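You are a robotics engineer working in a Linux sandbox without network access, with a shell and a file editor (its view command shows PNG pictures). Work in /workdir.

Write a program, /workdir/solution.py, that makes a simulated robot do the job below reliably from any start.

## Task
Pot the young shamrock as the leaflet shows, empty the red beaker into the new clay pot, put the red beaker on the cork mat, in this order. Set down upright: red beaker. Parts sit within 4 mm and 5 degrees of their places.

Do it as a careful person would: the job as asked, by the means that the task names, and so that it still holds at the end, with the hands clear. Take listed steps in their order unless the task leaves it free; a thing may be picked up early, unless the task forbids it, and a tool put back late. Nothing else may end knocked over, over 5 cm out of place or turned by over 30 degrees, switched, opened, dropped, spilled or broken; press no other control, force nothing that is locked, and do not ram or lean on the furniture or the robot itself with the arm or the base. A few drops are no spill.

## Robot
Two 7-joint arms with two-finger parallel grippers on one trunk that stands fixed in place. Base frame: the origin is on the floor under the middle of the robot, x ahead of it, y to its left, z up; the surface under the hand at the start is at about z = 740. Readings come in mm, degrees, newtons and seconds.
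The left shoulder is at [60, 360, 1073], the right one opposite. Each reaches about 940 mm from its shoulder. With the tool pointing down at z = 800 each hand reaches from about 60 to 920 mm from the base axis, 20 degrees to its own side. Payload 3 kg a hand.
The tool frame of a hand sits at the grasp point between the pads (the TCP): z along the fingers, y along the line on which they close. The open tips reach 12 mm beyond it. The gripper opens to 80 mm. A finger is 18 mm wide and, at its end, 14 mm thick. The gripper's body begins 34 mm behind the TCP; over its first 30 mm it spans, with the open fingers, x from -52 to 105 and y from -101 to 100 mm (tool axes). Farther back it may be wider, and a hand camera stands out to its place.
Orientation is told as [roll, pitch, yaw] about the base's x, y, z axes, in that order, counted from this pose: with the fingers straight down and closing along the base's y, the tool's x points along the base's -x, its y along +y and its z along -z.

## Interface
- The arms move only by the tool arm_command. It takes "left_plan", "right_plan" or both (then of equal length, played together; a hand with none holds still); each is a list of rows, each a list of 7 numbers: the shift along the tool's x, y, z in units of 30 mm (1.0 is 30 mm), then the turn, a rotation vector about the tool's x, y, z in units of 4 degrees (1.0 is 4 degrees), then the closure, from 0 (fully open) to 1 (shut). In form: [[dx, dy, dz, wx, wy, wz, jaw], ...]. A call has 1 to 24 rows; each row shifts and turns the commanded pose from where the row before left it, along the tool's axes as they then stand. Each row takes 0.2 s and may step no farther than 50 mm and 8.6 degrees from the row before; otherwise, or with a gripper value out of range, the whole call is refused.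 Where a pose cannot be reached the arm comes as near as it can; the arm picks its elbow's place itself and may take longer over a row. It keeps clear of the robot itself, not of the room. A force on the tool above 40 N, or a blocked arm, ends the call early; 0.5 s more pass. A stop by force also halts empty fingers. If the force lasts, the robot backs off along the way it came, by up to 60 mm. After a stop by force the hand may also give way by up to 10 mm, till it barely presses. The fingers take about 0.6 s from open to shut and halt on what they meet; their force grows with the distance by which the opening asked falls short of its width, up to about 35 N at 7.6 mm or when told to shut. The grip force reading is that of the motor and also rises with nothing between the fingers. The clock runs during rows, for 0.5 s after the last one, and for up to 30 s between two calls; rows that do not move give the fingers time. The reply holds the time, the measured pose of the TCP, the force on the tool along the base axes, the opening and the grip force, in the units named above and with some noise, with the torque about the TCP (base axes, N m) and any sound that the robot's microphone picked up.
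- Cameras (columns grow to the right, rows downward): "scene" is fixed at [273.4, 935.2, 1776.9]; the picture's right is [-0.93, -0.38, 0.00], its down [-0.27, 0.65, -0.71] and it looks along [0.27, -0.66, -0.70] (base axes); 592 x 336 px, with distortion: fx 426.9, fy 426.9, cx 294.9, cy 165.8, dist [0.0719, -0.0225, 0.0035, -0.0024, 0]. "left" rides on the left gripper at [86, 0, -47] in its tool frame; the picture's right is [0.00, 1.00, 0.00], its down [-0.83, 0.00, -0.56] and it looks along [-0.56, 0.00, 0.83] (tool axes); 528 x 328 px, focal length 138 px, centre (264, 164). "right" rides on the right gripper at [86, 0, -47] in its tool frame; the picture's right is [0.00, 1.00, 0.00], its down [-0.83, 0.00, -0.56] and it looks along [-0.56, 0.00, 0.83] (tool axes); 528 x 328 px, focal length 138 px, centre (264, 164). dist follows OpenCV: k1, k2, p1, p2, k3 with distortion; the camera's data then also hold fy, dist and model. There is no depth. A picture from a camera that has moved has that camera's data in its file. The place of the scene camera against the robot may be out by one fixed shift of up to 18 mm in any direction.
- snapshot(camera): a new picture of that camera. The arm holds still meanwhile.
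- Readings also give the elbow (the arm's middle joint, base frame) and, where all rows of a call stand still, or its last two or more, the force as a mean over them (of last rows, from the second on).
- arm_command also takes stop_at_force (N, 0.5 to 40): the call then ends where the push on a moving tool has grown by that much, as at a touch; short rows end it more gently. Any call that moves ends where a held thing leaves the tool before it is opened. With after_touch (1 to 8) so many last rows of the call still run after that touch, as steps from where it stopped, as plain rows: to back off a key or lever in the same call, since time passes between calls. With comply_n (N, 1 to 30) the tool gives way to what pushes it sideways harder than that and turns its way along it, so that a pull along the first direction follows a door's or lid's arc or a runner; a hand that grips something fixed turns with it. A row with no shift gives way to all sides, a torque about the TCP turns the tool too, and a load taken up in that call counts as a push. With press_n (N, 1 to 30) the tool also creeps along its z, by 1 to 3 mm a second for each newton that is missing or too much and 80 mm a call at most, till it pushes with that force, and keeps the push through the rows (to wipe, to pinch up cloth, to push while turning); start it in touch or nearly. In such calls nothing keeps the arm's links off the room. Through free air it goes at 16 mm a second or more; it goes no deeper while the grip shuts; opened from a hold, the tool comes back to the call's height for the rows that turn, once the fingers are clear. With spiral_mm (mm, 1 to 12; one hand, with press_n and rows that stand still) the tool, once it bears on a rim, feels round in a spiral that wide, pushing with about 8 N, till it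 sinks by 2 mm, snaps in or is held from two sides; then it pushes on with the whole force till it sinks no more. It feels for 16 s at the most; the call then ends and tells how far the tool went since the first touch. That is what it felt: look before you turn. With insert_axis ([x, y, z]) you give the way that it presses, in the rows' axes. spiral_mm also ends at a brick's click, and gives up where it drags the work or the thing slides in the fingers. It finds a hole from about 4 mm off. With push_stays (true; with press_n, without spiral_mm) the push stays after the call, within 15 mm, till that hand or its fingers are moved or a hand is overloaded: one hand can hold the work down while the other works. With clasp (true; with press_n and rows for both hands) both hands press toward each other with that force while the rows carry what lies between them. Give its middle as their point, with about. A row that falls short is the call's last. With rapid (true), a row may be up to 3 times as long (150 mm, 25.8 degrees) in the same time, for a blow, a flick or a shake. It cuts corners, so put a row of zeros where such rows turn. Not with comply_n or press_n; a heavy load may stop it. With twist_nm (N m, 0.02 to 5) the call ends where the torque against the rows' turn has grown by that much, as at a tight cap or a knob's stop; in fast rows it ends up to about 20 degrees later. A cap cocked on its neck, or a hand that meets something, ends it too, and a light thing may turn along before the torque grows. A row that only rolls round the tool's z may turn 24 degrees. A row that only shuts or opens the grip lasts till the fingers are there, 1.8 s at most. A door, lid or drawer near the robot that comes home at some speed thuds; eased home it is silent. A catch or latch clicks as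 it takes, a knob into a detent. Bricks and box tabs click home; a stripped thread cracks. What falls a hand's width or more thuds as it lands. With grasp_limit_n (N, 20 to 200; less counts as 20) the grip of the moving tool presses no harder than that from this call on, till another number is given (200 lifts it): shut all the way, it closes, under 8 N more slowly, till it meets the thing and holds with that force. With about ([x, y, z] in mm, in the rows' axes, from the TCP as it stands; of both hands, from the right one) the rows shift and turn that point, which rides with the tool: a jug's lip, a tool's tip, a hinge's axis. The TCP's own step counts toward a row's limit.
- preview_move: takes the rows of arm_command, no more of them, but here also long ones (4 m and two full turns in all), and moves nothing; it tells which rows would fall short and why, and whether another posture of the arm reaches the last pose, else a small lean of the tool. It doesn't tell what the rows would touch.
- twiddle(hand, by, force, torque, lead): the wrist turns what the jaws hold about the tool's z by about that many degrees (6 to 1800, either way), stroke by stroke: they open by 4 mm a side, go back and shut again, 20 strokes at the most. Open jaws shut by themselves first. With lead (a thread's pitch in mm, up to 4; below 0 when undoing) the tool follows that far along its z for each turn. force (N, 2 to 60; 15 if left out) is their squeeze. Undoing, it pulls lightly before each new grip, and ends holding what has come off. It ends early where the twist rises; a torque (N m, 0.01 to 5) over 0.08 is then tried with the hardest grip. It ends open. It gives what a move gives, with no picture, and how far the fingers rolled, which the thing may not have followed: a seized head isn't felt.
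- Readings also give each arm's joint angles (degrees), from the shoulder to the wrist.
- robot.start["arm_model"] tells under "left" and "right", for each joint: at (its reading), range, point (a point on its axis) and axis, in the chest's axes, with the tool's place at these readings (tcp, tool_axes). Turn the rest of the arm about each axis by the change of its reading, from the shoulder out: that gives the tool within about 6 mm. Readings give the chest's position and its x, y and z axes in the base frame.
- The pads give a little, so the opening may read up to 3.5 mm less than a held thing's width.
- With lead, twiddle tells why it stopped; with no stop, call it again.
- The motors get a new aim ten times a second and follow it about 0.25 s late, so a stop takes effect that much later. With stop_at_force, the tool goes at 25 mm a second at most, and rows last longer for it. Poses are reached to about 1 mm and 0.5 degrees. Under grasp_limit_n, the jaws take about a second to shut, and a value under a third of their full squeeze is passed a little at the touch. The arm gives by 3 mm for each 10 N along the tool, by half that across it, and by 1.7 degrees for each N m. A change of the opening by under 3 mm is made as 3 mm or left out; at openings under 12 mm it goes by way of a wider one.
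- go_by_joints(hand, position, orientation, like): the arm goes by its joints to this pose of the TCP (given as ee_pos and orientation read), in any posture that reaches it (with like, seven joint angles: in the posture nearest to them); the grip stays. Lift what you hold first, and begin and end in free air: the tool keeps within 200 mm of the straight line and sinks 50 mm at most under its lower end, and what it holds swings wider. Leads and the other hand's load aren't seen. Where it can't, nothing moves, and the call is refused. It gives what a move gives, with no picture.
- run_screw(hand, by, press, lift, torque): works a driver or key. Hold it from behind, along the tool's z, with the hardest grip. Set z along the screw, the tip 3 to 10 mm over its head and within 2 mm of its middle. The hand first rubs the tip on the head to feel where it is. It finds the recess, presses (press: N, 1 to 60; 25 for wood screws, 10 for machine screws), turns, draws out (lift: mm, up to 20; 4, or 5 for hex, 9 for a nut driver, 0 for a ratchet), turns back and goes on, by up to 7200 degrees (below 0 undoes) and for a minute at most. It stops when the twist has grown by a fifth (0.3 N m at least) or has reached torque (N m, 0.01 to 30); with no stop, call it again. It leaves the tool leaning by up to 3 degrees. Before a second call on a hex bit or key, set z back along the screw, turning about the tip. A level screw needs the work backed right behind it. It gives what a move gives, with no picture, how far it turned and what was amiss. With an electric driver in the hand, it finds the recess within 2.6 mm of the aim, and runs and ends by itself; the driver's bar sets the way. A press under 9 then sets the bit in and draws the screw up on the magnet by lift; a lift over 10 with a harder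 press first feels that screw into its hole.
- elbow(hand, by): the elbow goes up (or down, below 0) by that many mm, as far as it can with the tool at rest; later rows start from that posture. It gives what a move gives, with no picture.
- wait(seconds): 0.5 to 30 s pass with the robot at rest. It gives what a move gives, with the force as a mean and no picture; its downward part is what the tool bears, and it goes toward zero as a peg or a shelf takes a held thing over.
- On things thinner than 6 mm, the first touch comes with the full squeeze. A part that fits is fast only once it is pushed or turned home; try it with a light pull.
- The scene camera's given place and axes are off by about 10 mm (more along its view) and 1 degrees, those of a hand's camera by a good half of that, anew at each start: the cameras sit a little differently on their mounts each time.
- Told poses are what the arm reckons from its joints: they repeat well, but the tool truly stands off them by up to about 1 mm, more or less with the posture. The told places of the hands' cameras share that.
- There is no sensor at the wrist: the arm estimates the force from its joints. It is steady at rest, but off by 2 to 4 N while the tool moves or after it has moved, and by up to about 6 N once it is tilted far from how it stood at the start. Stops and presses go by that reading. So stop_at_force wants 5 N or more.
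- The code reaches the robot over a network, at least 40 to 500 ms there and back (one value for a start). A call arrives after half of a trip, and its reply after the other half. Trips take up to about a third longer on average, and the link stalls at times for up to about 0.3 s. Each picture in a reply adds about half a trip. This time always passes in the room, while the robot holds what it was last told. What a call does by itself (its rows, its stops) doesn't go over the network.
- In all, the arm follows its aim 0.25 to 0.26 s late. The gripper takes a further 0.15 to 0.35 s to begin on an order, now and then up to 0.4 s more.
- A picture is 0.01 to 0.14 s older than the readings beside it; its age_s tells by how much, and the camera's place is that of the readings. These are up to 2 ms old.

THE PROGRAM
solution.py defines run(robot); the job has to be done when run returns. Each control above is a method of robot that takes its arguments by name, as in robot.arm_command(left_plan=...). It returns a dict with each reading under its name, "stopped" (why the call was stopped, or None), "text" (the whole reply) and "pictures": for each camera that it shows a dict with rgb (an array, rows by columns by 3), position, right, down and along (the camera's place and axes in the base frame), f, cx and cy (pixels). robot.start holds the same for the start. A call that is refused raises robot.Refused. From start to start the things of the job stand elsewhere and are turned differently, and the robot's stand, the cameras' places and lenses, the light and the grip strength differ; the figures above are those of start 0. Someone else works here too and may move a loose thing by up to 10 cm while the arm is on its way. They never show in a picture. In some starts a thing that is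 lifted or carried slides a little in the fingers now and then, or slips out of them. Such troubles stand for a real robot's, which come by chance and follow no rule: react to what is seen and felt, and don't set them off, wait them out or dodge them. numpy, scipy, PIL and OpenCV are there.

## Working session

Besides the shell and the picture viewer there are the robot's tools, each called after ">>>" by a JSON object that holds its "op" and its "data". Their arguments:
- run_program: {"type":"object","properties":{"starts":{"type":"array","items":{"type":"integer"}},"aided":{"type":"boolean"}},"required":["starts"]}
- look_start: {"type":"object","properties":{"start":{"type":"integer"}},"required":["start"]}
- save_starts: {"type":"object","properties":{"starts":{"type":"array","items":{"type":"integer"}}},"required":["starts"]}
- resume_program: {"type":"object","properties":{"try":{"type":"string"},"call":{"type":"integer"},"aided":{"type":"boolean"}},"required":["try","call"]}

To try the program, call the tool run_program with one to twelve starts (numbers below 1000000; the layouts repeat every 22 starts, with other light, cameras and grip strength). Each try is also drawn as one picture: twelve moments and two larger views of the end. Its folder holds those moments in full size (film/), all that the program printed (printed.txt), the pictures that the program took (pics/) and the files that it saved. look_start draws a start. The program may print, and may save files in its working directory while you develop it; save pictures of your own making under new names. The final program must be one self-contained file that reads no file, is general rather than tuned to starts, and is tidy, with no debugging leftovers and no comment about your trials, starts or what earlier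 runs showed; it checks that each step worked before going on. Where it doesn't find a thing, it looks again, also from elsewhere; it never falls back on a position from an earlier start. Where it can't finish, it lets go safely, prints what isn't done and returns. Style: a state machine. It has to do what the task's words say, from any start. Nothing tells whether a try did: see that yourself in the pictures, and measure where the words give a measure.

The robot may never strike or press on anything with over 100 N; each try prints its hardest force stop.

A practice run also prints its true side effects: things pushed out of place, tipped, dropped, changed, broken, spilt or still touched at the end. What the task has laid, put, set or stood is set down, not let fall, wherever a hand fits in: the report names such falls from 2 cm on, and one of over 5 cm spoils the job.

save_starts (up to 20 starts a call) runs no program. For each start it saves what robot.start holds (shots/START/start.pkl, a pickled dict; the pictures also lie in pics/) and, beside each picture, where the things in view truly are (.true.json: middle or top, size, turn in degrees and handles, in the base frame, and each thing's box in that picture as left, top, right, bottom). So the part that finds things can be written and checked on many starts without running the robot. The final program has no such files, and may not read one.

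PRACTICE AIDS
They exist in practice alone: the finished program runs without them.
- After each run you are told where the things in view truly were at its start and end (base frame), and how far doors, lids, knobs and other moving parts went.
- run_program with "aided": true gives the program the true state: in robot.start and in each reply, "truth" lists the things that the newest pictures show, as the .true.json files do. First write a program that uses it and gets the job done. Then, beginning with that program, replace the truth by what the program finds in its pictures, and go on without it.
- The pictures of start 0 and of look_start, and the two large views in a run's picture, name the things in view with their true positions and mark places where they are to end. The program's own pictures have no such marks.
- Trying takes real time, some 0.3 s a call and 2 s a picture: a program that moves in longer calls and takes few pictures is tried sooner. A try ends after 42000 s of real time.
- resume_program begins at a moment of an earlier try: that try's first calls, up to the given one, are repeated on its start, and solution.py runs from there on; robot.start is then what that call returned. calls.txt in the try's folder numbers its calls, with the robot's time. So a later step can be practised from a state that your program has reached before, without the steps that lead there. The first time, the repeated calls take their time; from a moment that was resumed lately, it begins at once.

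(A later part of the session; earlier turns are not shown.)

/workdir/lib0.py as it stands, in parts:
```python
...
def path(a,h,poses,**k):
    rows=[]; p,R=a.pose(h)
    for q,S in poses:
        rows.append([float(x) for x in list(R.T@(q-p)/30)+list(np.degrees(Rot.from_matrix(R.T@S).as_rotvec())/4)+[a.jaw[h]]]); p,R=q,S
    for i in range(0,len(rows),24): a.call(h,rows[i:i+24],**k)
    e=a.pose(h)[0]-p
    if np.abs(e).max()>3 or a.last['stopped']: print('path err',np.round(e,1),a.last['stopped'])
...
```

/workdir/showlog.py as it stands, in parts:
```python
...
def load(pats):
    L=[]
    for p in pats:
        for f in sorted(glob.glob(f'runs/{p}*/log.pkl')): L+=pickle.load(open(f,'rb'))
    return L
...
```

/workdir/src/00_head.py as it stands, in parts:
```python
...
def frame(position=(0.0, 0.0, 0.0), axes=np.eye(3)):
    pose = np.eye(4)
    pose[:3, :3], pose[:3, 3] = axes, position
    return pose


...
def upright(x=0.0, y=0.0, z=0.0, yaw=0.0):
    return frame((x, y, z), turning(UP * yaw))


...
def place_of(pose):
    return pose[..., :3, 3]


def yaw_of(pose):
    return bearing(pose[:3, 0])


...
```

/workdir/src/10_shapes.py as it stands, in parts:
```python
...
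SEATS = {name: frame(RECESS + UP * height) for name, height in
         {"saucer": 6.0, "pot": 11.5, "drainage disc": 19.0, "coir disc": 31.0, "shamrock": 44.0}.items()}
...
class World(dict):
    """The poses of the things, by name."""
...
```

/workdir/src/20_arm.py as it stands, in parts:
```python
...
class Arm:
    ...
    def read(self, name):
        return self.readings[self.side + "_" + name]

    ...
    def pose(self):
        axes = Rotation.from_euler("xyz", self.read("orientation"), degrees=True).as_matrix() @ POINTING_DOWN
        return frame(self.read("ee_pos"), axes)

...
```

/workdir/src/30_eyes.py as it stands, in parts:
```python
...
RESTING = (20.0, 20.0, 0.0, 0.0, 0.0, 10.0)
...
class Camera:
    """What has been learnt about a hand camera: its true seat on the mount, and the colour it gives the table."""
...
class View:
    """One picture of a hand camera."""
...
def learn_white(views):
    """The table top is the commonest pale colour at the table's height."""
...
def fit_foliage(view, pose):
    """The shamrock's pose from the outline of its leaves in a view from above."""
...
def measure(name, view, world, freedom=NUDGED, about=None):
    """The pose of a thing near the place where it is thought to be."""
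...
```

```bash
cd /workdir; cat src/30_eyes.py
```

```text
# ------------------------------------------------------------------------------------------------------ vision

# Spans of hue, saturation and brightness, all from logarithms of the colour against that of the table top.
ANY = (-999.0, 999.0)
COLOURS = {
    "stand": ((20, 42), (0.17, 0.45), (-2.2, -0.35)),
    "wood": ((10, 55), (0.07, 0.6), ANY),
    "saucer": ((174, 200), (0.17, 9.0), ANY),
    "glaze": ((150, 215), (0.06, 9.0), ANY),
    "pot": ((21, 37), (0.38, 9.0), ANY),
    "lit clay": ((15, 42), (0.22, 9.0), (-0.45, 9.0)),
    "drainage disc": ((28, 80), (0.027, 0.13), (-1.3, 9.0)),
    "pale": (ANY, (-1.0, 0.25), (-1.3, 9.0)),
    "coir disc": ((39, 52), (0.42, 0.85), ANY),
    "shamrock": (ANY, (-1.0, 0.25), (-9.0, -0.7)),
    "black": (ANY, ANY, (-9.0, -2.2)),
    "leaves": ((108, 150), (0.2, 9.0), ANY),
    "label": ((71, 92), (0.45, 9.0), ANY),
    "block": ((38, 57), (0.18, 0.46), (-2.0, -0.38)),
    "beaker": ((0, 19), (0.36, 9.0), ANY),
    "mat": ((50, 63), (0.29, 0.5), (-0.8, 0.3)),
    "leaflet": (ANY, (-1.0, 0.3), (-0.3, 9.0)),
}

# What tells the inside of an outline from the outside, where that is not just the thing's colour against white.
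TONES = {"stand": {"wood": 1}, "saucer": {"glaze": 1}, "pot": {"pot": 1, "lit clay": 1, "leaflet": -0.5},
         "drainage disc": {"drainage disc": 0.5, "pale": 0.5},
         "shamrock": {"shamrock": 1, "black": 1, "leaves": 1, "leaflet": -0.5}}

# How each thing is searched for: the colour and height of slices through it, and the turns to try.
SEARCHES = {
    "saucer": ([("saucer", 25)], [0]),
    "pot": ([("pot", 10), ("pot", 45), ("pot", 84)], [0]),
    "beaker": ([("beaker", 10), ("beaker", 70), ("beaker", 135)], [0]),
    "stand": ([("stand", 20)], range(0, 180, 5)),
    "mat": ([("mat", 5)], range(0, 90, 5)),
    "shamrock": ([("shamrock", 8), ("leaves", 80), ("leaves", 100)], [0]),
    "label": ([("label", 22), ("label", 40)], range(-180, 0, 8)),
    "leaflet": ([("leaflet", 130), ("leaflet", 180), ("leaflet", 230)], range(-114, -65, 3)),
    "coir disc": ([("coir disc", 12)], [0]),
    "block": ([("block", 21)], range(0, 180, 8)),
}
TABLE_REGION = ((500.0, 1130.0), (-660.0, 660.0))
LEAFLET_REGION = ((840.0, 1200.0), (-660.0, 660.0))

# How far a fit may shift and turn a pose along and about its own axes.
RESTING = (20.0, 20.0, 0.0, 0.0, 0.0, 10.0)
NUDGED = (3.0, 3.0, 0.0, 0.0, 0.0, 1.0)
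TUMBLED = (20.0, 20.0, 20.0, 20.0, 20.0, 0.0)
MOUNTED = (4.0, 4.0, 8.0, 0.6, 0.6, 0.6)

# How many pixels from an outline its edges are looked for, round by round.
NEAR = (6, 4, 2, 1.5)
FAR = (14, 9, *NEAR)
WIDE = (32, 22, *FAR)

# The radius of the shamrock's leaves as seen from straight above, all the way round from its x axis.
FOLIAGE = (43.1, 43.4, 46.0, 49.2, 44.6, 36.5, 39.9, 44.7, 44.6, 46.8, 49.2, 47.0, 42.3, 37.9, 41.2, 41.6, 42.9, 44.0,
           46.4, 43.3, 39.9, 41.7, 42.3, 43.6, 46.8, 47.5, 44.5, 37.7, 38.1, 42.9, 42.4, 43.5, 45.0, 48.4, 40.5, 40.4)

# Heights above the shamrock's foot: of its lowest leaf, of its widest part, and of the camera that looks down on it.
LOWEST_LEAF, FOLIAGE_HEIGHT, FOLIAGE_EYE = 38.0, 80.0, 240.0

# The holes in the drainage disc, and the height at which the beaker's brim shows from just above it.
HOLES = np.vstack([ring(0, 0, 1), ring(16, 0, 6)])
BRIM = 140.4

# A measured pose, the share of what was looked at that bears it out, and how many points of it were in sight.
Fit = namedtuple("Fit", "pose support count")
SURE, GONE, FEW = 0.55, 0.3, 40

# How near to a camera an edge is still of use, and the weight of a fit's first guess against the edges.
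NEAREST, PRIOR = 30.0, 10.0


class Camera:
    """What has been learnt about a hand camera: its true seat on the mount, and the colour it gives the table."""

    def __init__(self):
        self.mount, self.white = np.eye(4), None


class View:
    """One picture of a hand camera."""

    def __init__(self, picture, camera, tool, opening, load=None):
        self.rgb, self.camera, self.tool, self.opening = picture["rgb"].astype(np.float32), camera, tool, opening
        self.load = load or World()
        self.told = frame(apply(tool, LENS[None])[0], np.column_stack([picture[k] for k in ("right", "down", "along")]))
        self.focal, self.centre = picture["f"], np.array([picture["cx"], picture["cy"]]) - 0.5
        self.maps = {}

    @property
    def eye(self):
        return place_of(self.told @ self.camera.mount)

    def project(self, points, mount=None):
        """The pixels of points; those behind the camera land far outside of the picture."""
        pose = self.told @ (self.camera.mount if mount is None else mount)
        local = (points - place_of(pose)) @ pose[:3, :3]
        return np.clip(local[..., :2] / np.maximum(local[..., 2:], 1e-3) * self.focal + self.centre, -2e4, 2e4)

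    def likeness(self, colour, softness=1.0):
        """How much each pixel looks like a colour, from 0 to 1."""
        if (colour, softness) not in self.maps:
            rgb = cv2.GaussianBlur(self.rgb, (0, 0), 0.6) / self.camera.white
            red, green, blue = np.moveaxis(np.log(rgb + 0.02), -1, 0)
            hue = (np.degrees(np.arctan2(green - blue, red - green)) + 90) % 360 - 90
            features = hue, np.hypot(green - blue, red - green), np.log(rgb.mean(axis=-1) + 0.02)
            result = np.ones_like(hue)
            for feature, (low, high), soft in zip(features, COLOURS[colour], (5.0, 0.008 + 0.12 * features[1], 0.2)):
                result *= np.clip(0.5 + np.minimum(feature - low, high - feature) / (soft * softness), 0.0, 1.0)
            self.maps[colour, softness] = result.astype(np.float32)
        return self.maps[colour, softness]

    def unhidden(self, margin, subject=None):
        """1 where the own gripper, grown by a margin, and its load, unless that is the subject, hide nothing."""
        mask = np.ones(self.rgb.shape[:2], np.float32)
        solids = [apply(self.tool, corners(np.array(box) + (-margin, margin)))
                  for box in fingers(self.opening) + [((-20, 20), (-100, 100), (-40, -34))]]
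        solids += [apply(pose, SHAPES[name].skin) for name, pose in self.load.without(subject).items()]
        for solid in solids:
            cv2.fillConvexPoly(mask, cv2.convexHull(np.rint(self.project(solid)).astype(np.int32)), 0.0)
        return mask

    @staticmethod
    def sample(image, pixels):
        return map_coordinates(image, [pixels[..., 1], pixels[..., 0]], order=1)

    def in_sight(self, points, world):
        """Whether no thing stands between each point and the camera."""
        lengths = np.minimum(np.arange(3.0, 300.0, 3.0), np.linalg.norm(self.eye - points, axis=1)[:, None])
        rays = points[:, None] + unit(self.eye - points)[:, None] * lengths[..., None]
        return world.distance(rays, 2.0, table=False).min(axis=1, initial=2.0) > 0.5

    def shown(self, points, world):
        """The pixels of those points that nothing hides."""
        pixels = self.project(points)
        return pixels[(self.sample(self.unhidden(2), pixels) > 0.99) & self.in_sight(points, world)]

    def outline(self, name, pose, world):
        """Points of a thing on its outline, as far as nothing hides them, with their pixels and outward normals."""
        unhidden = cv2.erode(self.unhidden(1.5, name), np.ones((3, 3)), borderValue=0)
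        parts, polygons = [(np.zeros((0, 3)), np.zeros((0, 2)))], []
        for hull in SHAPES[name].hulls:
            hull = hull[apply(inverse(self.told) @ pose, hull)[:, 2] > NEAREST / 3]
            if len(hull) < 4:
                continue
            pixels = self.project(apply(pose, hull)).astype(np.float32)
            loop = cv2.convexHull(pixels, returnPoints=False)[:, 0]
            loop = np.append(loop, loop[0])
            shares = np.linspace(0, 1, 32, endpoint=False)[:, None, None]
            points = (hull[loop[:-1]] * (1 - shares) + hull[loop[1:]] * shares).swapaxes(0, 1).reshape(-1, 3)
            steps = np.repeat(np.diff(pixels[loop], axis=0), len(shares), axis=0)
            track = self.project(apply(pose, points)).clip(0, unhidden.shape[::-1])
            walked = np.concatenate([[0.0], np.cumsum(np.linalg.norm(np.diff(track, axis=0), axis=1) + 1e-6)])
            marks = np.arange(0.5, walked[-1], max(1.5, walked[-1] / 250))
            points = np.column_stack([np.interp(marks, walked, axis) for axis in points.T])
            parts.append((points, unit(steps[np.searchsorted(walked, marks) - 1][:, ::-1] * (1, -1))))
            polygons.append(pixels[loop])
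        points, normals = (np.vstack(column) for column in zip(*parts))
        placed = apply(pose, points)
        pixels = self.project(placed)
        free = np.minimum(*(self.sample(unhidden, pixels + side * normals) for side in (3, -3))) > 0.99
        free &= apply(inverse(self.told), placed)[:, 2] > NEAREST
        free &= (points[:, 2] < LOWEST_LEAF) | (name != "shamrock")
        for polygon in polygons if len(polygons) > 1 else []:
            free &= np.array([cv2.pointPolygonTest(polygon, tuple(p), False) < 0 for p in pixels + normals], bool)
        free[free] = self.in_sight(placed[free], world.without(name))
        return points[free], pixels[free], normals[free]

    def edges(self, colour, pixels, normals, reach):
        """How far along each normal the colour ends, and where such an edge was found."""
        steps = np.arange(-reach - 3, reach + 3.01, 0.25)
        line = pixels[:, None] + steps[:, None] * normals[:, None]
        rgb = np.stack([self.sample(self.rgb[..., c], line) for c in range(3)], axis=-1)
        rgb = 3 * rgb - 2 * self.camera.white * np.mean(rgb / self.camera.white, axis=-1, keepdims=True)
        tones = TONES.get(colour, {colour: 1, "leaflet": -0.5})
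        inner = np.minimum(1.0, sum(share * self.likeness(tone, 6) for tone, share in tones.items()))
        like = np.cumsum(self.sample(inner, line), axis=1)
        contrast = np.linalg.norm(rgb[:, 15:-9] - rgb[:, 9:-15], axis=-1)
        ending = (like[:, 9:-15] - like[:, :-24] - like[:, 24:] + like[:, 15:-9]) / 9
        peak = np.zeros(contrast.shape, bool)
        peak[:, 1:-1] = (contrast[:, 1:-1] >= contrast[:, :-2]) & (contrast[:, 1:-1] >= contrast[:, 2:])
        score = peak * (contrast > 4) * (ending > 0.05) * ending * contrast
        score *= 1 - 0.4 * (steps[12:-12] / reach) ** 2
        best = score.argmax(axis=1).clip(1, score.shape[1] - 2)
        before, top, after = (np.take_along_axis(contrast, best[:, None] + k, axis=1)[:, 0] for k in (-1, 0, 1))
        fraction = np.clip(0.5 * (before - after) / np.minimum(before - 2 * top + after, -1e-6), -1, 1)
        return steps[best + 12] + 0.25 * fraction, score.max(axis=1, initial=0.0) > 0


def grid_of(region, cell):
    return np.stack(np.meshgrid(*(np.arange(low, high, cell) for low, high in region), indexing="ij"), axis=-1)


def raised(grid, z):
    return np.concatenate([grid, np.full(grid.shape[:-1] + (1,), float(z))], axis=-1)


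def learn_white(views):
    """The table top is the commonest pale colour at the table's height."""
    points = raised(grid_of(((540, 900), (-500, 500)), 8), TABLE).reshape(-1, 3)
    samples = []
    for view in views:
        pixels = view.project(points)
        pixels = pixels[view.sample(view.unhidden(12), pixels) > 0.99]
        samples.append(np.column_stack([view.sample(view.rgb[..., c], pixels) for c in range(3)]))
    samples = np.vstack(samples)
    white = np.median(samples, axis=0)
    for _ in range(3):
        white = np.median(samples[np.ptp(np.log((samples + 2) / white), axis=1) < 0.08], axis=0)
    return white


def search(name, views, world, region=TABLE_REGION, base=TABLE, margin=2.0):
    """The free place where slices through a thing best match its colours in the views, and how well they do."""
    slices, yaws = SEARCHES[name]
    shape, cell = SHAPES[name], 8.0 if name == "leaflet" else 3.0
    grid = grid_of(region, cell)
    half = int(shape.radius / cell) + 8
    local = grid_of([(-half * cell, (half + 0.5) * cell)] * 2, cell)
    scores = np.zeros((len(yaws),) + grid.shape[:2], np.float32)
    for colour, height in slices:
        points = raised(grid, base + height)
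        total, weight = np.zeros(grid.shape[:2], np.float32), np.zeros(grid.shape[:2], np.float32)
        for view in views:
            pixels = view.project(points).astype(np.float32)
            trust = cv2.remap(view.unhidden(margin), pixels, None, cv2.INTER_LINEAR)
            trust *= (300 / np.linalg.norm(points - view.eye, axis=-1)) ** 2
            total += trust * cv2.remap(view.likeness(colour), pixels, None, cv2.INTER_LINEAR)
            weight += trust
        plan = total / (weight + 0.05)
        for score, yaw in zip(scores, yaws):
            section = raised(local, height) @ turning(UP * yaw)
            solid = shape.distance(section) < cell * 0.6
            inside = cv2.fillConvexPoly(np.zeros(solid.shape, np.uint8), cv2.convexHull(
                cv2.findNonZero(solid.astype(np.uint8))), 1)
            gap = cv2.distanceTransform(1 - inside, cv2.DIST_L2, 3)
            around = (gap > 1.5) & (gap < 5)
            if name == "leaflet":
                # Only the ends of a board tell it from what lies before and behind it.
                around &= np.abs(section[..., 0]) > 215
                inside[np.abs(section[..., 0]) < 165] = 0
            kernel = inside / inside.sum() - 0.7 * around / around.sum()
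            score += cv2.filter2D(plan, -1, kernel.astype(np.float32), borderType=cv2.BORDER_CONSTANT) / len(slices)
    scores[:, world.without(name, "mat", "block").distance(raised(grid, base + 10), 30.0, table=False) < 8] = 0
    turn, row, column = np.unravel_index(scores.argmax(), scores.shape)
    return upright(*grid[row, column], base, yaws[turn]), float(scores.max())


def fit(views, world, freedom, reaches=NEAR, cameras=(), about=None):
    """Fit the outlines of some things, and the mounts of some cameras, to the edges in the views.

    The freedom of each thing is told along and about its own axes, or those of the frame given as about.
    """
    starts = {**{name: world[name] for name in freedom}, **{camera: camera.mount for camera in cameras}}
    spreads = {**freedom, **dict.fromkeys(cameras, MOUNTED)}
    unknowns = [(key, axis) for key in starts for axis in np.flatnonzero(spreads[key])]
    values = np.zeros(len(unknowns))

    def pose_at(key, values):
        change = np.zeros(6)
        for (owner, axis), value in zip(unknowns, values):
            if owner == key:
                change[axis] = value * spreads[key][axis]
        pivot = starts[key] if about is None else about
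        return pivot @ frame(change[:3], turning(change[3:])) @ inverse(pivot) @ starts[key]

    def misses(group, values):
        view, name, points, targets, normals = group
        mount = pose_at(view.camera, values) if view.camera in cameras else None
        return np.sum((view.project(apply(pose_at(name, values), points), mount) - targets) * normals, axis=1)

    for reach in reaches:
        groups, counts = [], dict.fromkeys(freedom, 0)
        for view, name in product(views, freedom):
            points, pixels, normals = view.outline(name, pose_at(name, values), world)
            # From very near, a millimetre is more than a pixel and counts as the unit of error.
            zoom = np.maximum(1.0, view.focal / np.linalg.norm(apply(pose_at(name, values), points) - view.eye, axis=1))
            offsets, found = view.edges(name, pixels, normals, reach * (np.median(zoom) if len(zoom) else 1.0))
            counts[name] += len(points)
            targets = pixels + offsets[:, None] * normals
            groups.append((view, name, points[found], targets[found], (normals / zoom[:, None])[found]))
        errors = np.concatenate([misses(group, values) for group in groups])
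        slopes = np.column_stack([np.concatenate([
            (misses(group, values + 0.01 * nudge) - misses(group, values)) / 0.01
            if key in (group[1], group[0].camera) else np.zeros(len(group[2])) for group in groups])
            for (key, _), nudge in zip(unknowns, np.eye(len(unknowns)))])
        step = np.zeros(len(unknowns))
        for scale in reach * np.array([1.0, 0.5, 0.3, 0.2, 0.2]):
            weighted = slopes.T / (1 + ((errors + slopes @ step) / scale) ** 2)
            step = -np.linalg.solve(weighted @ slopes + PRIOR * np.eye(len(step)), weighted @ errors + PRIOR * values)
        values += step
        for camera in cameras:
            camera.mount = pose_at(camera, values)
    close = dict.fromkeys(freedom, 0)
    for group in groups:
        close[group[1]] += int(np.sum(np.abs(misses(group, values)) < 0.9))
    return {name: Fit(pose_at(name, values), close[name] / max(counts[name], 1), counts[name]) for name in freedom}


def darkness(views, world, points):
    """How dark some points look in red, against the table, in the views that show them; 0 if none does."""
    levels = np.concatenate([view.sample(view.rgb[..., 0], view.shown(points, world)) / view.camera.white[0]
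                             for view in views])
    return 1 - np.median(levels) if len(levels) else 0.0


def fit_holes(views, region, ground):
    """The drainage disc's pose in a region of a plane, from its seven holes: its colour is too like the table's."""
    grid, patch = grid_of(region, 1.0), raised(grid_of([(-19, 20)] * 2, 1.0), 0)
    fits = []
    for view in views:
        pixels = view.project(apply(ground, raised(grid, SHAPES["drainage disc"].height))).astype(np.float32)
        plan = np.log(cv2.remap(view.rgb[..., 1], pixels, None, cv2.INTER_LINEAR) + 5)
        spread = np.sqrt(np.abs(cv2.blur(plan ** 2, (39, 39)) - cv2.blur(plan, (39, 39)) ** 2) + 1e-4)
        for yaw in range(0, 60, 6):
            holes = np.exp(-np.sum((patch[..., None, :] - apply(upright(yaw=yaw), HOLES)) ** 2, axis=-1) / 7).sum(-1)
            match = cv2.filter2D(plan, -1, (holes.mean() - holes) / (holes.std() * holes.size)) / spread
            place = np.average(grid.reshape(-1, 2), axis=0, weights=np.exp(40 * (match - match.max())).ravel())
            fits.append(Fit(ground @ upright(*place), float(match.max()), match.size))
    return max(fits, key=lambda each: each.support)


def fit_fallen(name, views, world, place):
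    """The pose of a round thing that stands level near a place on the table, leans on something or lies on its side."""
    def fitted(pose, freedom, reaches):
        result = fit(views, world.moved(name, pose), {name: freedom}, reaches)[name]
        possible = world.distance(apply(result.pose, SHAPES[name].skin)).min() > -5
        return result._replace(support=result.support * (possible and result.count >= FEW))

    starts = [world.settled(name, frame(place + UP * height)) for height in (0, 60)]
    for tilt, azimuth in product((20, 65), range(0, 360, 30)):
        skin = SHAPES[name].skin @ turning(-tilt * heading(azimuth))
        starts.append(frame(place - (*skin[:, :2].mean(axis=0), skin[:, 2].min()), turning(tilt * heading(azimuth))))
    tumbled = max((fitted(pose, TUMBLED, FAR[:2] + FAR) for pose in starts), key=lambda each: each.support)
    level = fitted(world.settled(name, shifted(tumbled.pose, UP * 5)), RESTING, NEAR)
    return level if level.support > tumbled.support - 0.1 else tumbled


def share(views, colour, points, radius):
    """How much of a colour the views show within about a radius of each point."""
    def cloud(view):
        size = radius * view.focal / np.linalg.norm(points.mean(axis=0) - view.eye)
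        return cv2.GaussianBlur(view.likeness(colour) * view.unhidden(2), (0, 0), size / 2)

    return np.mean([view.sample(cloud(view), view.project(points)) for view in views], axis=0)


def fit_toppled(views, world, place):
    """The pose of a shamrock that lies or leans near a place, from where its leaves and its root ball show."""
    points = place + grid_of([(-80, 81), (-80, 81), (20, 170)], 3.0).reshape(-1, 3)
    green = share(views, "leaves", points, 50)
    # The lowest leaves are lost in the shade, so the others seem too high.
    leaves = points[green.argmax()] - UP * 6
    # The ball rests on something, and may be hidden behind the leaves.
    ways = unit(grid_of([(-14.5, 15)] * 3, 1.0).reshape(-1, 3))
    balls = np.vstack([leaves + ways * (length, length, 50) for length in (66, 70, 74, 78)])
    unrest = np.abs(world.distance(balls) - 26)
    balls = balls[unrest < unrest.min() + 6]
    ball = balls[np.argmax(share(views, "shamrock", balls, 25) + 0.9 * share(views, "leaves", balls, 25))]
    axis = unit(leaves - ball)
    level = unit(np.cross(axis, UP))
    pose = frame(ball - 26 * axis, np.column_stack([level, np.cross(axis, level), axis]))
    return Fit(pose, 2.5 * green.max(), len(balls))


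def fit_foliage(view, pose):
    """The shamrock's pose from the outline of its leaves in a view from above."""
    known = np.fft.rfft(FOLIAGE)[:len(FOLIAGE) // 2] * 2 / len(FOLIAGE)
    circles = np.array([ring(radius, FOLIAGE_HEIGHT, 180) for radius in np.arange(28.25, 58.0, 0.5)])
    # This measure of green is blind to both the grey of the table and the red of the pot.
    green = view.rgb / view.camera.white @ (-0.31, 1.0, -0.69) * cv2.dilate(view.likeness("leaves"), np.ones((5, 5)))
    place = place_of(pose)
    usual = max(np.median(view.sample(green, view.project(circles[:16] + place))), 0.03)
    cover = green / np.maximum(cv2.dilate(green, np.ones((5, 5))), 0.4 * usual)
    for _ in range(6):
        covered = np.clip((view.sample(cover, view.project(circles + place)) - 0.3) / 0.4, 0.0, 1.0)
        outline = 28 + 0.5 * np.maximum.accumulate(covered[::-1]).sum(axis=0)
        seen = np.fft.rfft(outline)[:len(known)] * 2 / len(outline)
        matches = np.fft.irfft(np.concatenate([[0, 0], (seen * known.conj())[2:]]), 360) * 180
        yaw = matches.argmax()
        offset = seen[1] - known[1] * np.exp(-1j * np.radians(yaw))
        place = place + (offset.real, -offset.imag, 0.0)
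    likeness = matches.max() / (np.linalg.norm(seen[2:]) * np.linalg.norm(known[2:]) + 1e-6)
    return Fit(upright(*place, yaw), likeness ** 2 * (abs(seen[0] - known[0]) < 10), len(outline))


def fit_brim(view):
    """The held beaker's pose from how far up its far wall the red reaches: the lens is too near to see more."""
    pose, heights = view.load["beaker"], np.arange(115.0, 165.0, 0.25)
    away = bearing(view.tool[:3, 2] @ pose[:3, :3])
    wall = np.array([28.5 * heading(away + aside) for aside in range(-50, 51, 5)])[:, None] + heights[:, None] * UP
    red = view.sample(view.likeness("beaker"), view.project(apply(pose, wall)))
    # Glare and soil only ever make the wall seem lower, and a tipped beaker only slides toward its mouth.
    height = np.percentile(heights[np.cumsum(red - 0.5, axis=1).argmax(axis=1)], 75)
    slide = np.clip(height - BRIM, -9.0 * (pose[2, 2] > 0.5), 9.0)
    return Fit(pose @ frame(UP * slide * (abs(slide) > 1.5)), np.mean(red[:, :20] > 0.5), len(wall))


def surroundings(pose, span):
    return [(centre - span, centre + span) for centre in place_of(pose)[:2]]


def fit_leaves(view, world):
    """How much green there is where the shamrock's leaves are thought to be."""
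    pose = world["shamrock"]
    heart = view.shown(apply(pose, np.vstack([ring(30, 90, 30), ring(20, 105, 30)])), world.without("shamrock"))
    green = cv2.dilate(view.likeness("leaves"), np.ones((5, 5)))
    return Fit(pose, view.sample(green, heart).sum() / max(len(heart), 1), len(heart))


def measure(name, view, world, freedom=NUDGED, about=None):
    """The pose of a thing near the place where it is thought to be."""
    if name == "drainage disc" and name not in view.load:
        holes = view.shown(apply(world[name], ring(18, SHAPES[name].height, FEW + 4)), world.without(name))
        return fit_holes([view], [(-30, 30)] * 2, world[name])._replace(count=len(holes))
    # The camera's own height is a little uncertain, so a thing may seem to float; its size tells how far it is.
    floating, best = np.maximum(freedom, (0, 0, 3, 0, 0, 0)), None
    for reaches in [NEAR] if freedom is NUDGED else [NEAR, FAR, WIDE]:
        if not best or best.support < 0.8:
            result = fit([view], world, {name: floating}, reaches, about=about)[name]
            best = result if not best or result.support > best.support + 0.03 else best
    return best._replace(pose=shifted(best.pose, UP * (world[name] - best.pose)[2, 3] * (not freedom[2])))
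```

```bash
cd /workdir; cat > /tmp/rel.py <<'E'
import sys,json,glob; sys.path.insert(0,'/workdir')
from PIL import Image
exec(''.join(open(f).read() for f in sorted(glob.glob('/workdir/src/*.py'))))
def view(run,no,cam):
    f=glob.glob('/workdir/runs/%s/pics/%03d_*.png'%(run,no))[0]; d=json.load(open(f[:-4]+'.json')); d['rgb']=np.array(Image.open(f).convert('RGB'))
    r,dn,al=(np.array(d[k]) for k in ('right','down','along'))
    x=-0.8262*dn-0.5633*al; z=-0.5633*dn+0.8262*al; tcp=np.array(d['position'])-86*x+47*z
    return View(d,cam,frame(tcp,np.column_stack([x,np.cross(z,x),z])),80)
if __name__=='__main__':
    run=sys.argv[1]; px,py,sx,sy,yaw=map(float,sys.argv[2:7]); cam=Camera()
    V=[view(run,int(n),cam) for n in sys.argv[7:]]; cam.white=learn_white(V)
    for v in V:
        w=World(pot=upright(px,py,751.5),stand=upright(sx,sy,740,yaw),shamrock=upright(px,py,784))
        p=measure('pot',v,w,RESTING); s=measure('stand',v,w,RESTING); f=fit_foliage(v,upright(px,py,784))
        print(np.round(v.eye),'pot',np.round(place_of(p.pose),1),'%.2f'%p.support,'seat',np.round(place_of(s.pose@SEATS['pot']),1),'%.2f'%s.support,'plant',np.round(place_of(f.pose),1),'%.2f yaw %.0f'%(f.support,yaw_of(f.pose)))
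E
python3 /tmp/rel.py 174_start1060 692 50 677 42 -63 185 326
```

```text
[ 690.   48. 1025.] pot [687.6  51.6 751.5] 0.88 seat [688.1  51.7 751.5] 0.81 plant [686.   49.7 784. ] 0.94 yaw 154
[ 689.   47. 1026.] pot [688.6  52.2 751.5] 0.92 seat [688.8  52.6 751.5] 0.71 plant [684.7  51.9 784. ] 0.96 yaw 154
```

```bash
cd /workdir; cat /tmp/so.py; cat /tmp/so2.py; python3 /tmp/so2.py 2>&1 | tail -70
```

```text
import re,glob
tot=0; seen=set()
for d in sorted(glob.glob('/workdir/runs/*/log.txt')):
    r=d.split('/')[-2]; L=open(d).read().split('\n')
    if not any('survey' in l for l in L[:40]) or int(r[:3])<40: continue
    n=sum('grasp open' in l for l in L); tot+=1; seen.add(r[9:])
    for i,l in enumerate(L):
        if 'left the tool' in l:
            ch=[x for x in L[:i] if '==' in x][-1]; j=max(k for k in range(i) if '==' in L[k]); g=[x for x in L[j:i] if 'grasp open' in x]
            t=float(l.split()[0]); st=next((x.split()[2] for x in L[i+1:i+4] if '-> recover' in x),'?')
            end=[x for x in L if 'END' in x]; k=sum('grasp open' in x for x in L[:i])
            print(r[:3],r[9:],re.search(r'== [a-z ]+: ([a-z ]+) (left|right)',ch).group(1),'grasp#%d'%k,'A' if 'ASIDE' in ch else '',st,'%.0fs'%(t-float(g[0].split()[0])) if g else 'lift',re.search(r'row \d+',l).group(0),'| END',re.search(r'todo (\[.*?\] \[.*?\])',end[0]).group(1)[:40] if end else '')
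print(tot,len(seen))
import re,glob,collections
N=collections.Counter(); S=collections.defaultdict(list)
for f in sorted(glob.glob('runs/*/log.txt')):
    r=f.split('/')[1]
    if int(r[:3])<105 or int(r[:3]) in (126,127,128,129): continue
    cur=None; g=''
    for l in open(f):
        m=re.search(r'choose == .*?: (.*) (left|right) grip(\d+)',l)
        if m: cur=(m[1][:4],int(m[3]) if m[1] in('shamrock',) else -1); g=''
        m=re.search(r'grasp open (\S+) -> (\w+) intool (.*)',l)
        if m and cur: N[cur]+=1; g=m[1]+m[3].strip()
        if 'left the tool' in l and cur: S[cur].append(r.replace('_start','/')+(' '+g if cur[0]=='sham' else ''))
for k in sorted(N): print(k,N[k],len(S[k]),'; '.join(S[k]))
('beak', -1) 212 0 
('coir', -1) 134 11 106/2; 109/313; 112/322; 125/350; 133/334; 134/1013; 134/338; 143/334; 143/334; 173/2007; 173/2018
('drai', -1) 141 15 112/313; 112/322; 120/334; 132/1004; 132/1013; 133/1013; 133/1013; 133/1013; 134/327; 134/350; 134/374; 143/1013; 143/350; 173/2007; 173/2020
('labe', -1) 182 2 143/350; 173/2010
('pot', -1) 124 4 109/319; 109/319; 125/345; 173/2020
('sauc', -1) 111 5 132/1014; 143/1024; 144/382; 173/2007; 173/2018
('sham', 0) 109 3 112/317 34.7[ 1.6 -3.5  2.5]; 133/350 32.0[-1.4  1.5 -0.3]; 143/350 36.7[2.  0.2 0.5]
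('sham', 1) 17 0 
('sham', 2) 58 2 134/327 35.3[14.8  4.4 19.5]; 134/382 
('sham', 4) 1 0 
('sham', 6) 18 4 134/338 34.3[-0.8  2.8  2.4]; 134/404 37.7[ 5.1 -1.2  2.2]; 143/338 31.3[-3.1  4.1  5.9]; 143/382 35.7[0.6 2.4 2.3]
('sham', 100) 4 0 
('sham', 102) 6 3 171/1049 ; 171/1049 ; 171/1049 
('sham', 103) 7 2 162/1051 ; 168/1044 33.0[-23.4   2.6   2.4]
('sham', 104) 1 0 
('sham', 107) 3 1 168/1044 
('sham', 114) 1 0 
('sham', 116) 1 0 
('sham', 131) 2 1 172/1028 
('stan', -1) 40 3 106/6; 113/328; 143/350
```

```bash
cd /workdir; sed -n '/#9[0-9] /,$p' runs/173_start2010/log.txt | cut -c1-170 | head -70; cat src/20_arm.py
```

```text
177.1 #92 REL drai g0 o53.8 t9 1.4 -0.1 -0.5 > 2.8 0.3 -29.5
177.1 #92 set_down -> check goal z789 TRUEMISS (1.4,2.1) z759 tilt0 
187.2 #97 confirm v30 stand True s1.00/83 e(-0.4,-0.1,0.1 y-0) 
187.2 #97 examine v30 drainage disc True s0.91/44 e(0.2,-0.3,-0.5) 
187.2 #97 SEEN drainage disc 3.3 seen (1.5,2.7) TRUEMISS (1.4,2.1) z759 tilt0 yaw -92
187.2 #97 choose == drainage disc: label left grip5 cost11  (1s cpu)
197.5 #102 confirm v31 label True s1.00/108 e(0.3,-0.2,-0.3 y0) 
199.3 #104 confirm v32 label True s0.80/128 e(0.5,-0.2,-0.3 y0) 
201.1 #106 confirm v33 label True s1.00/149 e(0.7,-0.2,-0.3 y0) 
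205.7 #110 weigh_up v34 True o55.0 priore(0.2,-0.7,-0.1 y0) s0.96/144 e(0.3,-0.7,-0.3 y0 t1/0) 
205.7 #110 grasp open 55.0 -> carry intool [ 0.3  0.5 -0. ] 
216.6 #113 weigh_up v35 True o54.6 priore(-0.8,0.3,7.0 y-0 t28/25) s0.95/148 e(0.5,-0.7,0.4 y-0 t25/25) 
216.6 #113 confirm v35 stand True s0.99/159 e(0.7,-0.6,0.1 y-0) 
216.6 #113 confirm v35 pot True s0.98/192 e(1.1,-0.8,-0.8) 
218.1 #115 weigh_up v36 True o54.6 priore(0.6,-0.6,0.3 y-0 t28/28) s0.95/149 e(0.3,-0.4,-0.3 y-1 t27/28) 
218.1 #115 confirm v36 stand True s0.99/141 e(0.6,-0.4,0.1 y-0) 
218.1 #115 confirm v36 pot True s0.99/194 e(1.1,-0.6,-0.8) 
225.5 #118    MOVED drainage disc [662.0, -75.0, 765.0] [-3.  2.  0.] yaw 1.0 tilt 0 arm_command tcp [ 7. -4. 50.] -> [ 3. -1. 49.]
229.6 #120 NUDGE drainage disc TRUEMISS (1.4,2.1) z759 tilt0 > TRUEMISS (-0.5,-1.0) z759 tilt0 way 4.5 az 240 divert TRUEMISS (-0.5,-1.0) z752 tilt0
233.4 #121    STOP arm_command stopped in row 16 (left hand): the held thing left the tool; the commanded pose is now the
233.4 #121    TEXT heard heard: thud [ 32.  56.  19.  56. -20.  69. -95.]
233.4 #121 carry -> recover 
238.4 #125 watch v37 doubted {'label', 'drainage disc'} 
238.4 #125 confirm v37 stand True s0.99/83 e(0.3,-0.0,0.1 y-0) 
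238.4 #125 examine v37 drainage disc True s0.89/44 e(0.2,-0.0,-0.5) 
245.5 #129 find v39 label False 0.54 s0.24/93 e(-15.3,-0.8,40.3 y172 t0/90) 
245.5 #129 find v39 label False 0.63 s0.24/88 e(-12.2,-2.3,26.7 y-172 t0/90) 
282.4 #151 find v49 label False 0.35 s0.14/341 e(-3.3,-8.2,26.7 y165 t0/90) 
282.4 #151 seek v49 label False e(50.9,37.8,40.3 y-12 t0/90) 
286.5 #153 END todo ['drainage disc', 'coir disc', 'shamrock', 'label', 'soil', 'soil', 'beaker'] [] sauc (-1.6,-0.0) z746 tilt0 pot (-0.5,-1.0) z752 tilt0 drai (-0.5,-1.
# -------------------------------------------------------------------------------------------------------- arms

# How far the wrist lies behind the TCP, how far it gets from the shoulder, and how much room it needs below.
HAND, REACH, WRIST = 207.0, 810.0, 62.0

# Balls that fill the forearm: their offsets from the wrist, sideways and toward the elbow, and their radii.
FOREARM = ((-8, 0, 55), (35, 0, 56), (80, 0, 59), (85, 60, 46), (80, 120, 44), (50, 180, 55), (0, 220, 62),
           (0, 300, 65))


class Chain:
    """The kinematics of one arm, for many postures at once."""

    def __init__(self, model, chest, chest_axes):
        axes, origin = np.array(chest_axes, float).T, np.array(chest, float)
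        self.at = np.radians(model["at"])
        self.low, self.high = np.radians(model["range"]).T
        self.points = np.array(model["point"]) @ axes.T + origin
        self.axes = unit(np.array(model["axis"]) @ axes.T)
        self.tool = frame(axes @ model["tcp"] + origin, axes @ np.array(model["tool_axes"]).T)
        self.cross = np.array([np.cross(np.eye(3), axis) for axis in self.axes])
        self.shoulder = self.points[0]
        self.outward = np.sign(self.shoulder[1])

    def forward(self, joints):
        """The tool's poses, and a point on each joint's axis with its direction."""
        count = len(joints)
        turned, moved = np.tile(np.eye(3), (count, 1, 1)), np.zeros((count, 3))
        points, axes = np.empty((count, 7, 3)), np.empty((count, 7, 3))
        for j, cross in enumerate(self.cross):
            points[:, j], axes[:, j] = turned @ self.points[j] + moved, turned @ self.axes[j]
            angle = (joints[:, j] - self.at[j])[:, None, None]
            turned = turned @ (np.eye(3) + np.sin(angle) * cross + (1 - np.cos(angle)) * (cross @ cross))
            moved = points[:, j] - turned @ self.points[j]
        poses = np.tile(np.eye(4), (count, 1, 1))
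        poses[:, :3, :3], poses[:, :3, 3] = turned, moved
        return poses @ self.tool, points, axes

    def converge(self, joints, goals, rounds, elbow_up):
        """Postures near the given ones that reach the goals, if asked with the elbow up, and whether they do."""
        joints = joints.copy()
        for left in range(rounds, -1, -1):
            poses, points, axes = self.forward(joints)
            twist = Rotation.from_matrix(goals[..., :3, :3] @ np.swapaxes(poses[:, :3, :3], 1, 2)).as_rotvec()
            error = np.hstack([(place_of(goals) - place_of(poses)) / 300, twist])
            size = np.linalg.norm(error, axis=1)
            if not left:
                return joints, size < 0.004
            error *= np.minimum(1.0, 0.4 / np.maximum(size, 1e-9))[:, None]
            effect = np.concatenate([np.cross(axes, place_of(poses)[:, None] - points) / 300, axes], axis=2)
            drift = np.zeros_like(joints)
            drift[:, 2] = -0.2 * joints[:, 2] * (elbow_up and left > 2)
            error -= np.einsum("nj,njk->nk", drift, effect)
            normal = np.swapaxes(effect, 1, 2) @ effect + 1e-3 * np.eye(6)
            joints += drift + (effect @ np.linalg.solve(normal, error[..., None]))[..., 0]
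            joints[:, :6] = np.clip(joints[:, :6], self.low[:6], self.high[:6])

    def strain(self, joints, caution):
        """How awkward postures are; infinite next to a joint's stop, a stretched elbow or a straight wrist."""
        room = np.degrees(np.minimum(joints - self.low, self.high - joints))
        room[:, 3] = np.minimum(room[:, 3], np.degrees(joints[:, 3]) - 32)
        room[:, 5] = np.minimum(room[:, 5], np.degrees(joints[:, 5]) - 8)
        return np.where(room.min(axis=1) > 7 * caution, ((14 / np.maximum(room, 1.0)) ** 2).sum(axis=1), np.inf)

    def solve(self, goals, caution=1.0):
        """The easiest posture for each goal, and its strain."""
        wrists = np.radians([0.0, 100.0, -100.0])
        goals = np.repeat(goals, len(wrists), axis=0)
        reach = place_of(backed(goals, HAND)) - self.shoulder
        seeds = np.tile(np.radians([0.0, 20.0, 0.0, 95.0, 0.0, 85.0, 0.0]), (len(goals), 1))
        seeds[:, 0] = np.arctan2(reach[:, 1], reach[:, 0]) * self.axes[0, 2]
        seeds[:, 4] = np.resize(wrists, len(goals))
        poses, _, axes = self.forward(seeds)
        roll = np.swapaxes(poses[:, :3, :3], 1, 2) @ goals[:, :3, :3]
        sense = np.sum(axes[:, 6] * poses[:, :3, 2], axis=1)
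        seeds[:, 6] = sense * np.arctan2(roll[:, 1, 0] - roll[:, 0, 1], roll[:, 0, 0] + roll[:, 1, 1])
        joints, reached = self.converge(seeds, goals, 24, elbow_up=True)
        joints[:, 6] = (joints[:, 6] - self.low[6]) % (2 * np.pi) + self.low[6]
        strain = np.where(reached, self.strain(joints, caution), np.inf).reshape(-1, len(wrists))
        best = strain.argmin(axis=1)
        each = np.arange(len(best))
        return joints.reshape(-1, len(wrists), 7)[each, best], strain[each, best]

    def clearance(self, joints, world):
        """The gap that wrist and forearm leave in each posture; the forearm joins the wrist from within."""
        poses, points, axes = self.forward(joints)
        elbow, wrist, aside = points[:, 3], points[:, 5], -self.outward * axes[:, 5]
        back = axes[:, 4] * np.sign(np.sum(axes[:, 4] * (elbow - wrist), axis=1, keepdims=True))
        balls = [(place_of(backed(poses, depth)), radius) for depth, radius in ((150, 48), (HAND, 56), (245, 50))]
        balls += [(wrist + out * aside + up * back, radius) for out, up, radius in FOREARM]
        centres, radii = zip(*balls, (elbow, 65))
        return (world.distance(np.stack(centres, axis=1), 90.0) - radii).min(axis=1)

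    def trace(self, joints, poses, caution):
        """The postures on a way through poses, with the least motion of the joints, and the worst strain on it."""
        postures, joints = [], joints[None]
        for pose in poses:
            joints, reached = self.converge(joints, pose, 5, elbow_up=False)
            if not reached[0]:
                return None, np.inf
            postures.append(joints[0])
        postures = np.array(postures)
        return postures, self.strain(postures, caution).max()


class Arm:
    """One arm with its gripper. Both arms share one dict that holds the newest readings."""

    def __init__(self, robot, side, readings):
        self.robot, self.side, self.readings = robot, side, readings
        self.chain = Chain(readings["arm_model"][side], readings["chest position"], readings["chest axes"])
        self.outward = self.chain.outward
        self.closure, self.slipped, self.daring = 0.0, False, False

    def read(self, name):
        return self.readings[self.side + "_" + name]

    @property
    def pose(self):
        axes = Rotation.from_euler("xyz", self.read("orientation"), degrees=True).as_matrix() @ POINTING_DOWN
        return frame(self.read("ee_pos"), axes)

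    @property
    def joints(self):
        return np.radians(self.read("joint angles"))

    @property
    def opening(self):
        return self.read("opening")

    @property
    def caution(self):
        """The share of its margins that a plan keeps: with a thing in hand or as a last resort, a tight way will do."""
        return 0.3 if self.closure == 1 or self.daring else 1.0

    def command(self, rows, **options):
        self.readings.update(self.robot.arm_command(**{self.side + "_plan": rows}, **options))
        self.slipped |= "left the tool" in str(self.readings["stopped"])

    def follow(self, poses, step=30.0, turn=6.0, linger=1e-3, shake=0.0, **options):
        """Move through the poses, easing in and out. True if the tool got there.

        A row goes at most a step and a turn, and each leg lingers for at least so many rows. The tool may shake to
        and fro along its x on the way.
        """
        track = [self.pose] + list(poses)
        efforts = [max(*np.divide(apart(a, b), (step, turn)), linger) for a, b in zip(track, track[1:])]
        marks = np.concatenate([[0.0], np.cumsum(efforts)])
        calls = int(np.ceil(marks[-1] / 22))
        count = int(np.ceil(marks[-1] / calls + 1.6))
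        pace = np.minimum(1.0, np.minimum(np.arange(1, count + 1), np.arange(count, 0, -1)) / 2.5)
        for call in range(calls):
            rows, last = [], self.pose
            for row, mark in enumerate((call + np.cumsum(pace) / pace.sum()) * marks[-1] / calls, 1):
                leg = min(np.searchsorted(marks, mark), len(efforts)) - 1
                pose = blend(track[leg], track[leg + 1], (mark - marks[leg]) / efforts[leg])
                pose = pose @ frame((shake * (-1) ** row * (row < count), 0.0, 0.0))
                shift = last[:3, :3].T @ (place_of(pose) - place_of(last))
                rows.append([*(shift / 30).tolist(), *(turn_between(last, pose) / 4).tolist(), self.closure])
                last = pose
            self.command(rows, **options)
            distance, angle = apart(self.pose, last)
            if self.readings["stopped"] or distance > 5 or angle > 3:
                return False
        return True

    def swing(self, pose, joints):
        """Go by the joints to a pose, in the posture nearest to the given one. True if the tool got there."""
        angles = Rotation.from_matrix(pose[:3, :3] @ POINTING_DOWN).as_euler("xyz", degrees=True)
        try:
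            self.readings.update(self.robot.go_by_joints(hand=self.side, position=place_of(pose).tolist(),
                                                         orientation=angles.tolist(),
                                                         like=np.degrees(joints).tolist()))
        except self.robot.Refused:
            return False
        distance, angle = apart(self.pose, pose)
        return distance < 8 and angle < 4

    def set_jaws(self, opening, **options):
        self.closure = float(np.clip(1 - opening / 80, 0.0, 1.0))
        self.command([[0.0] * 6 + [self.closure]], **options)
        self.slipped = False
```

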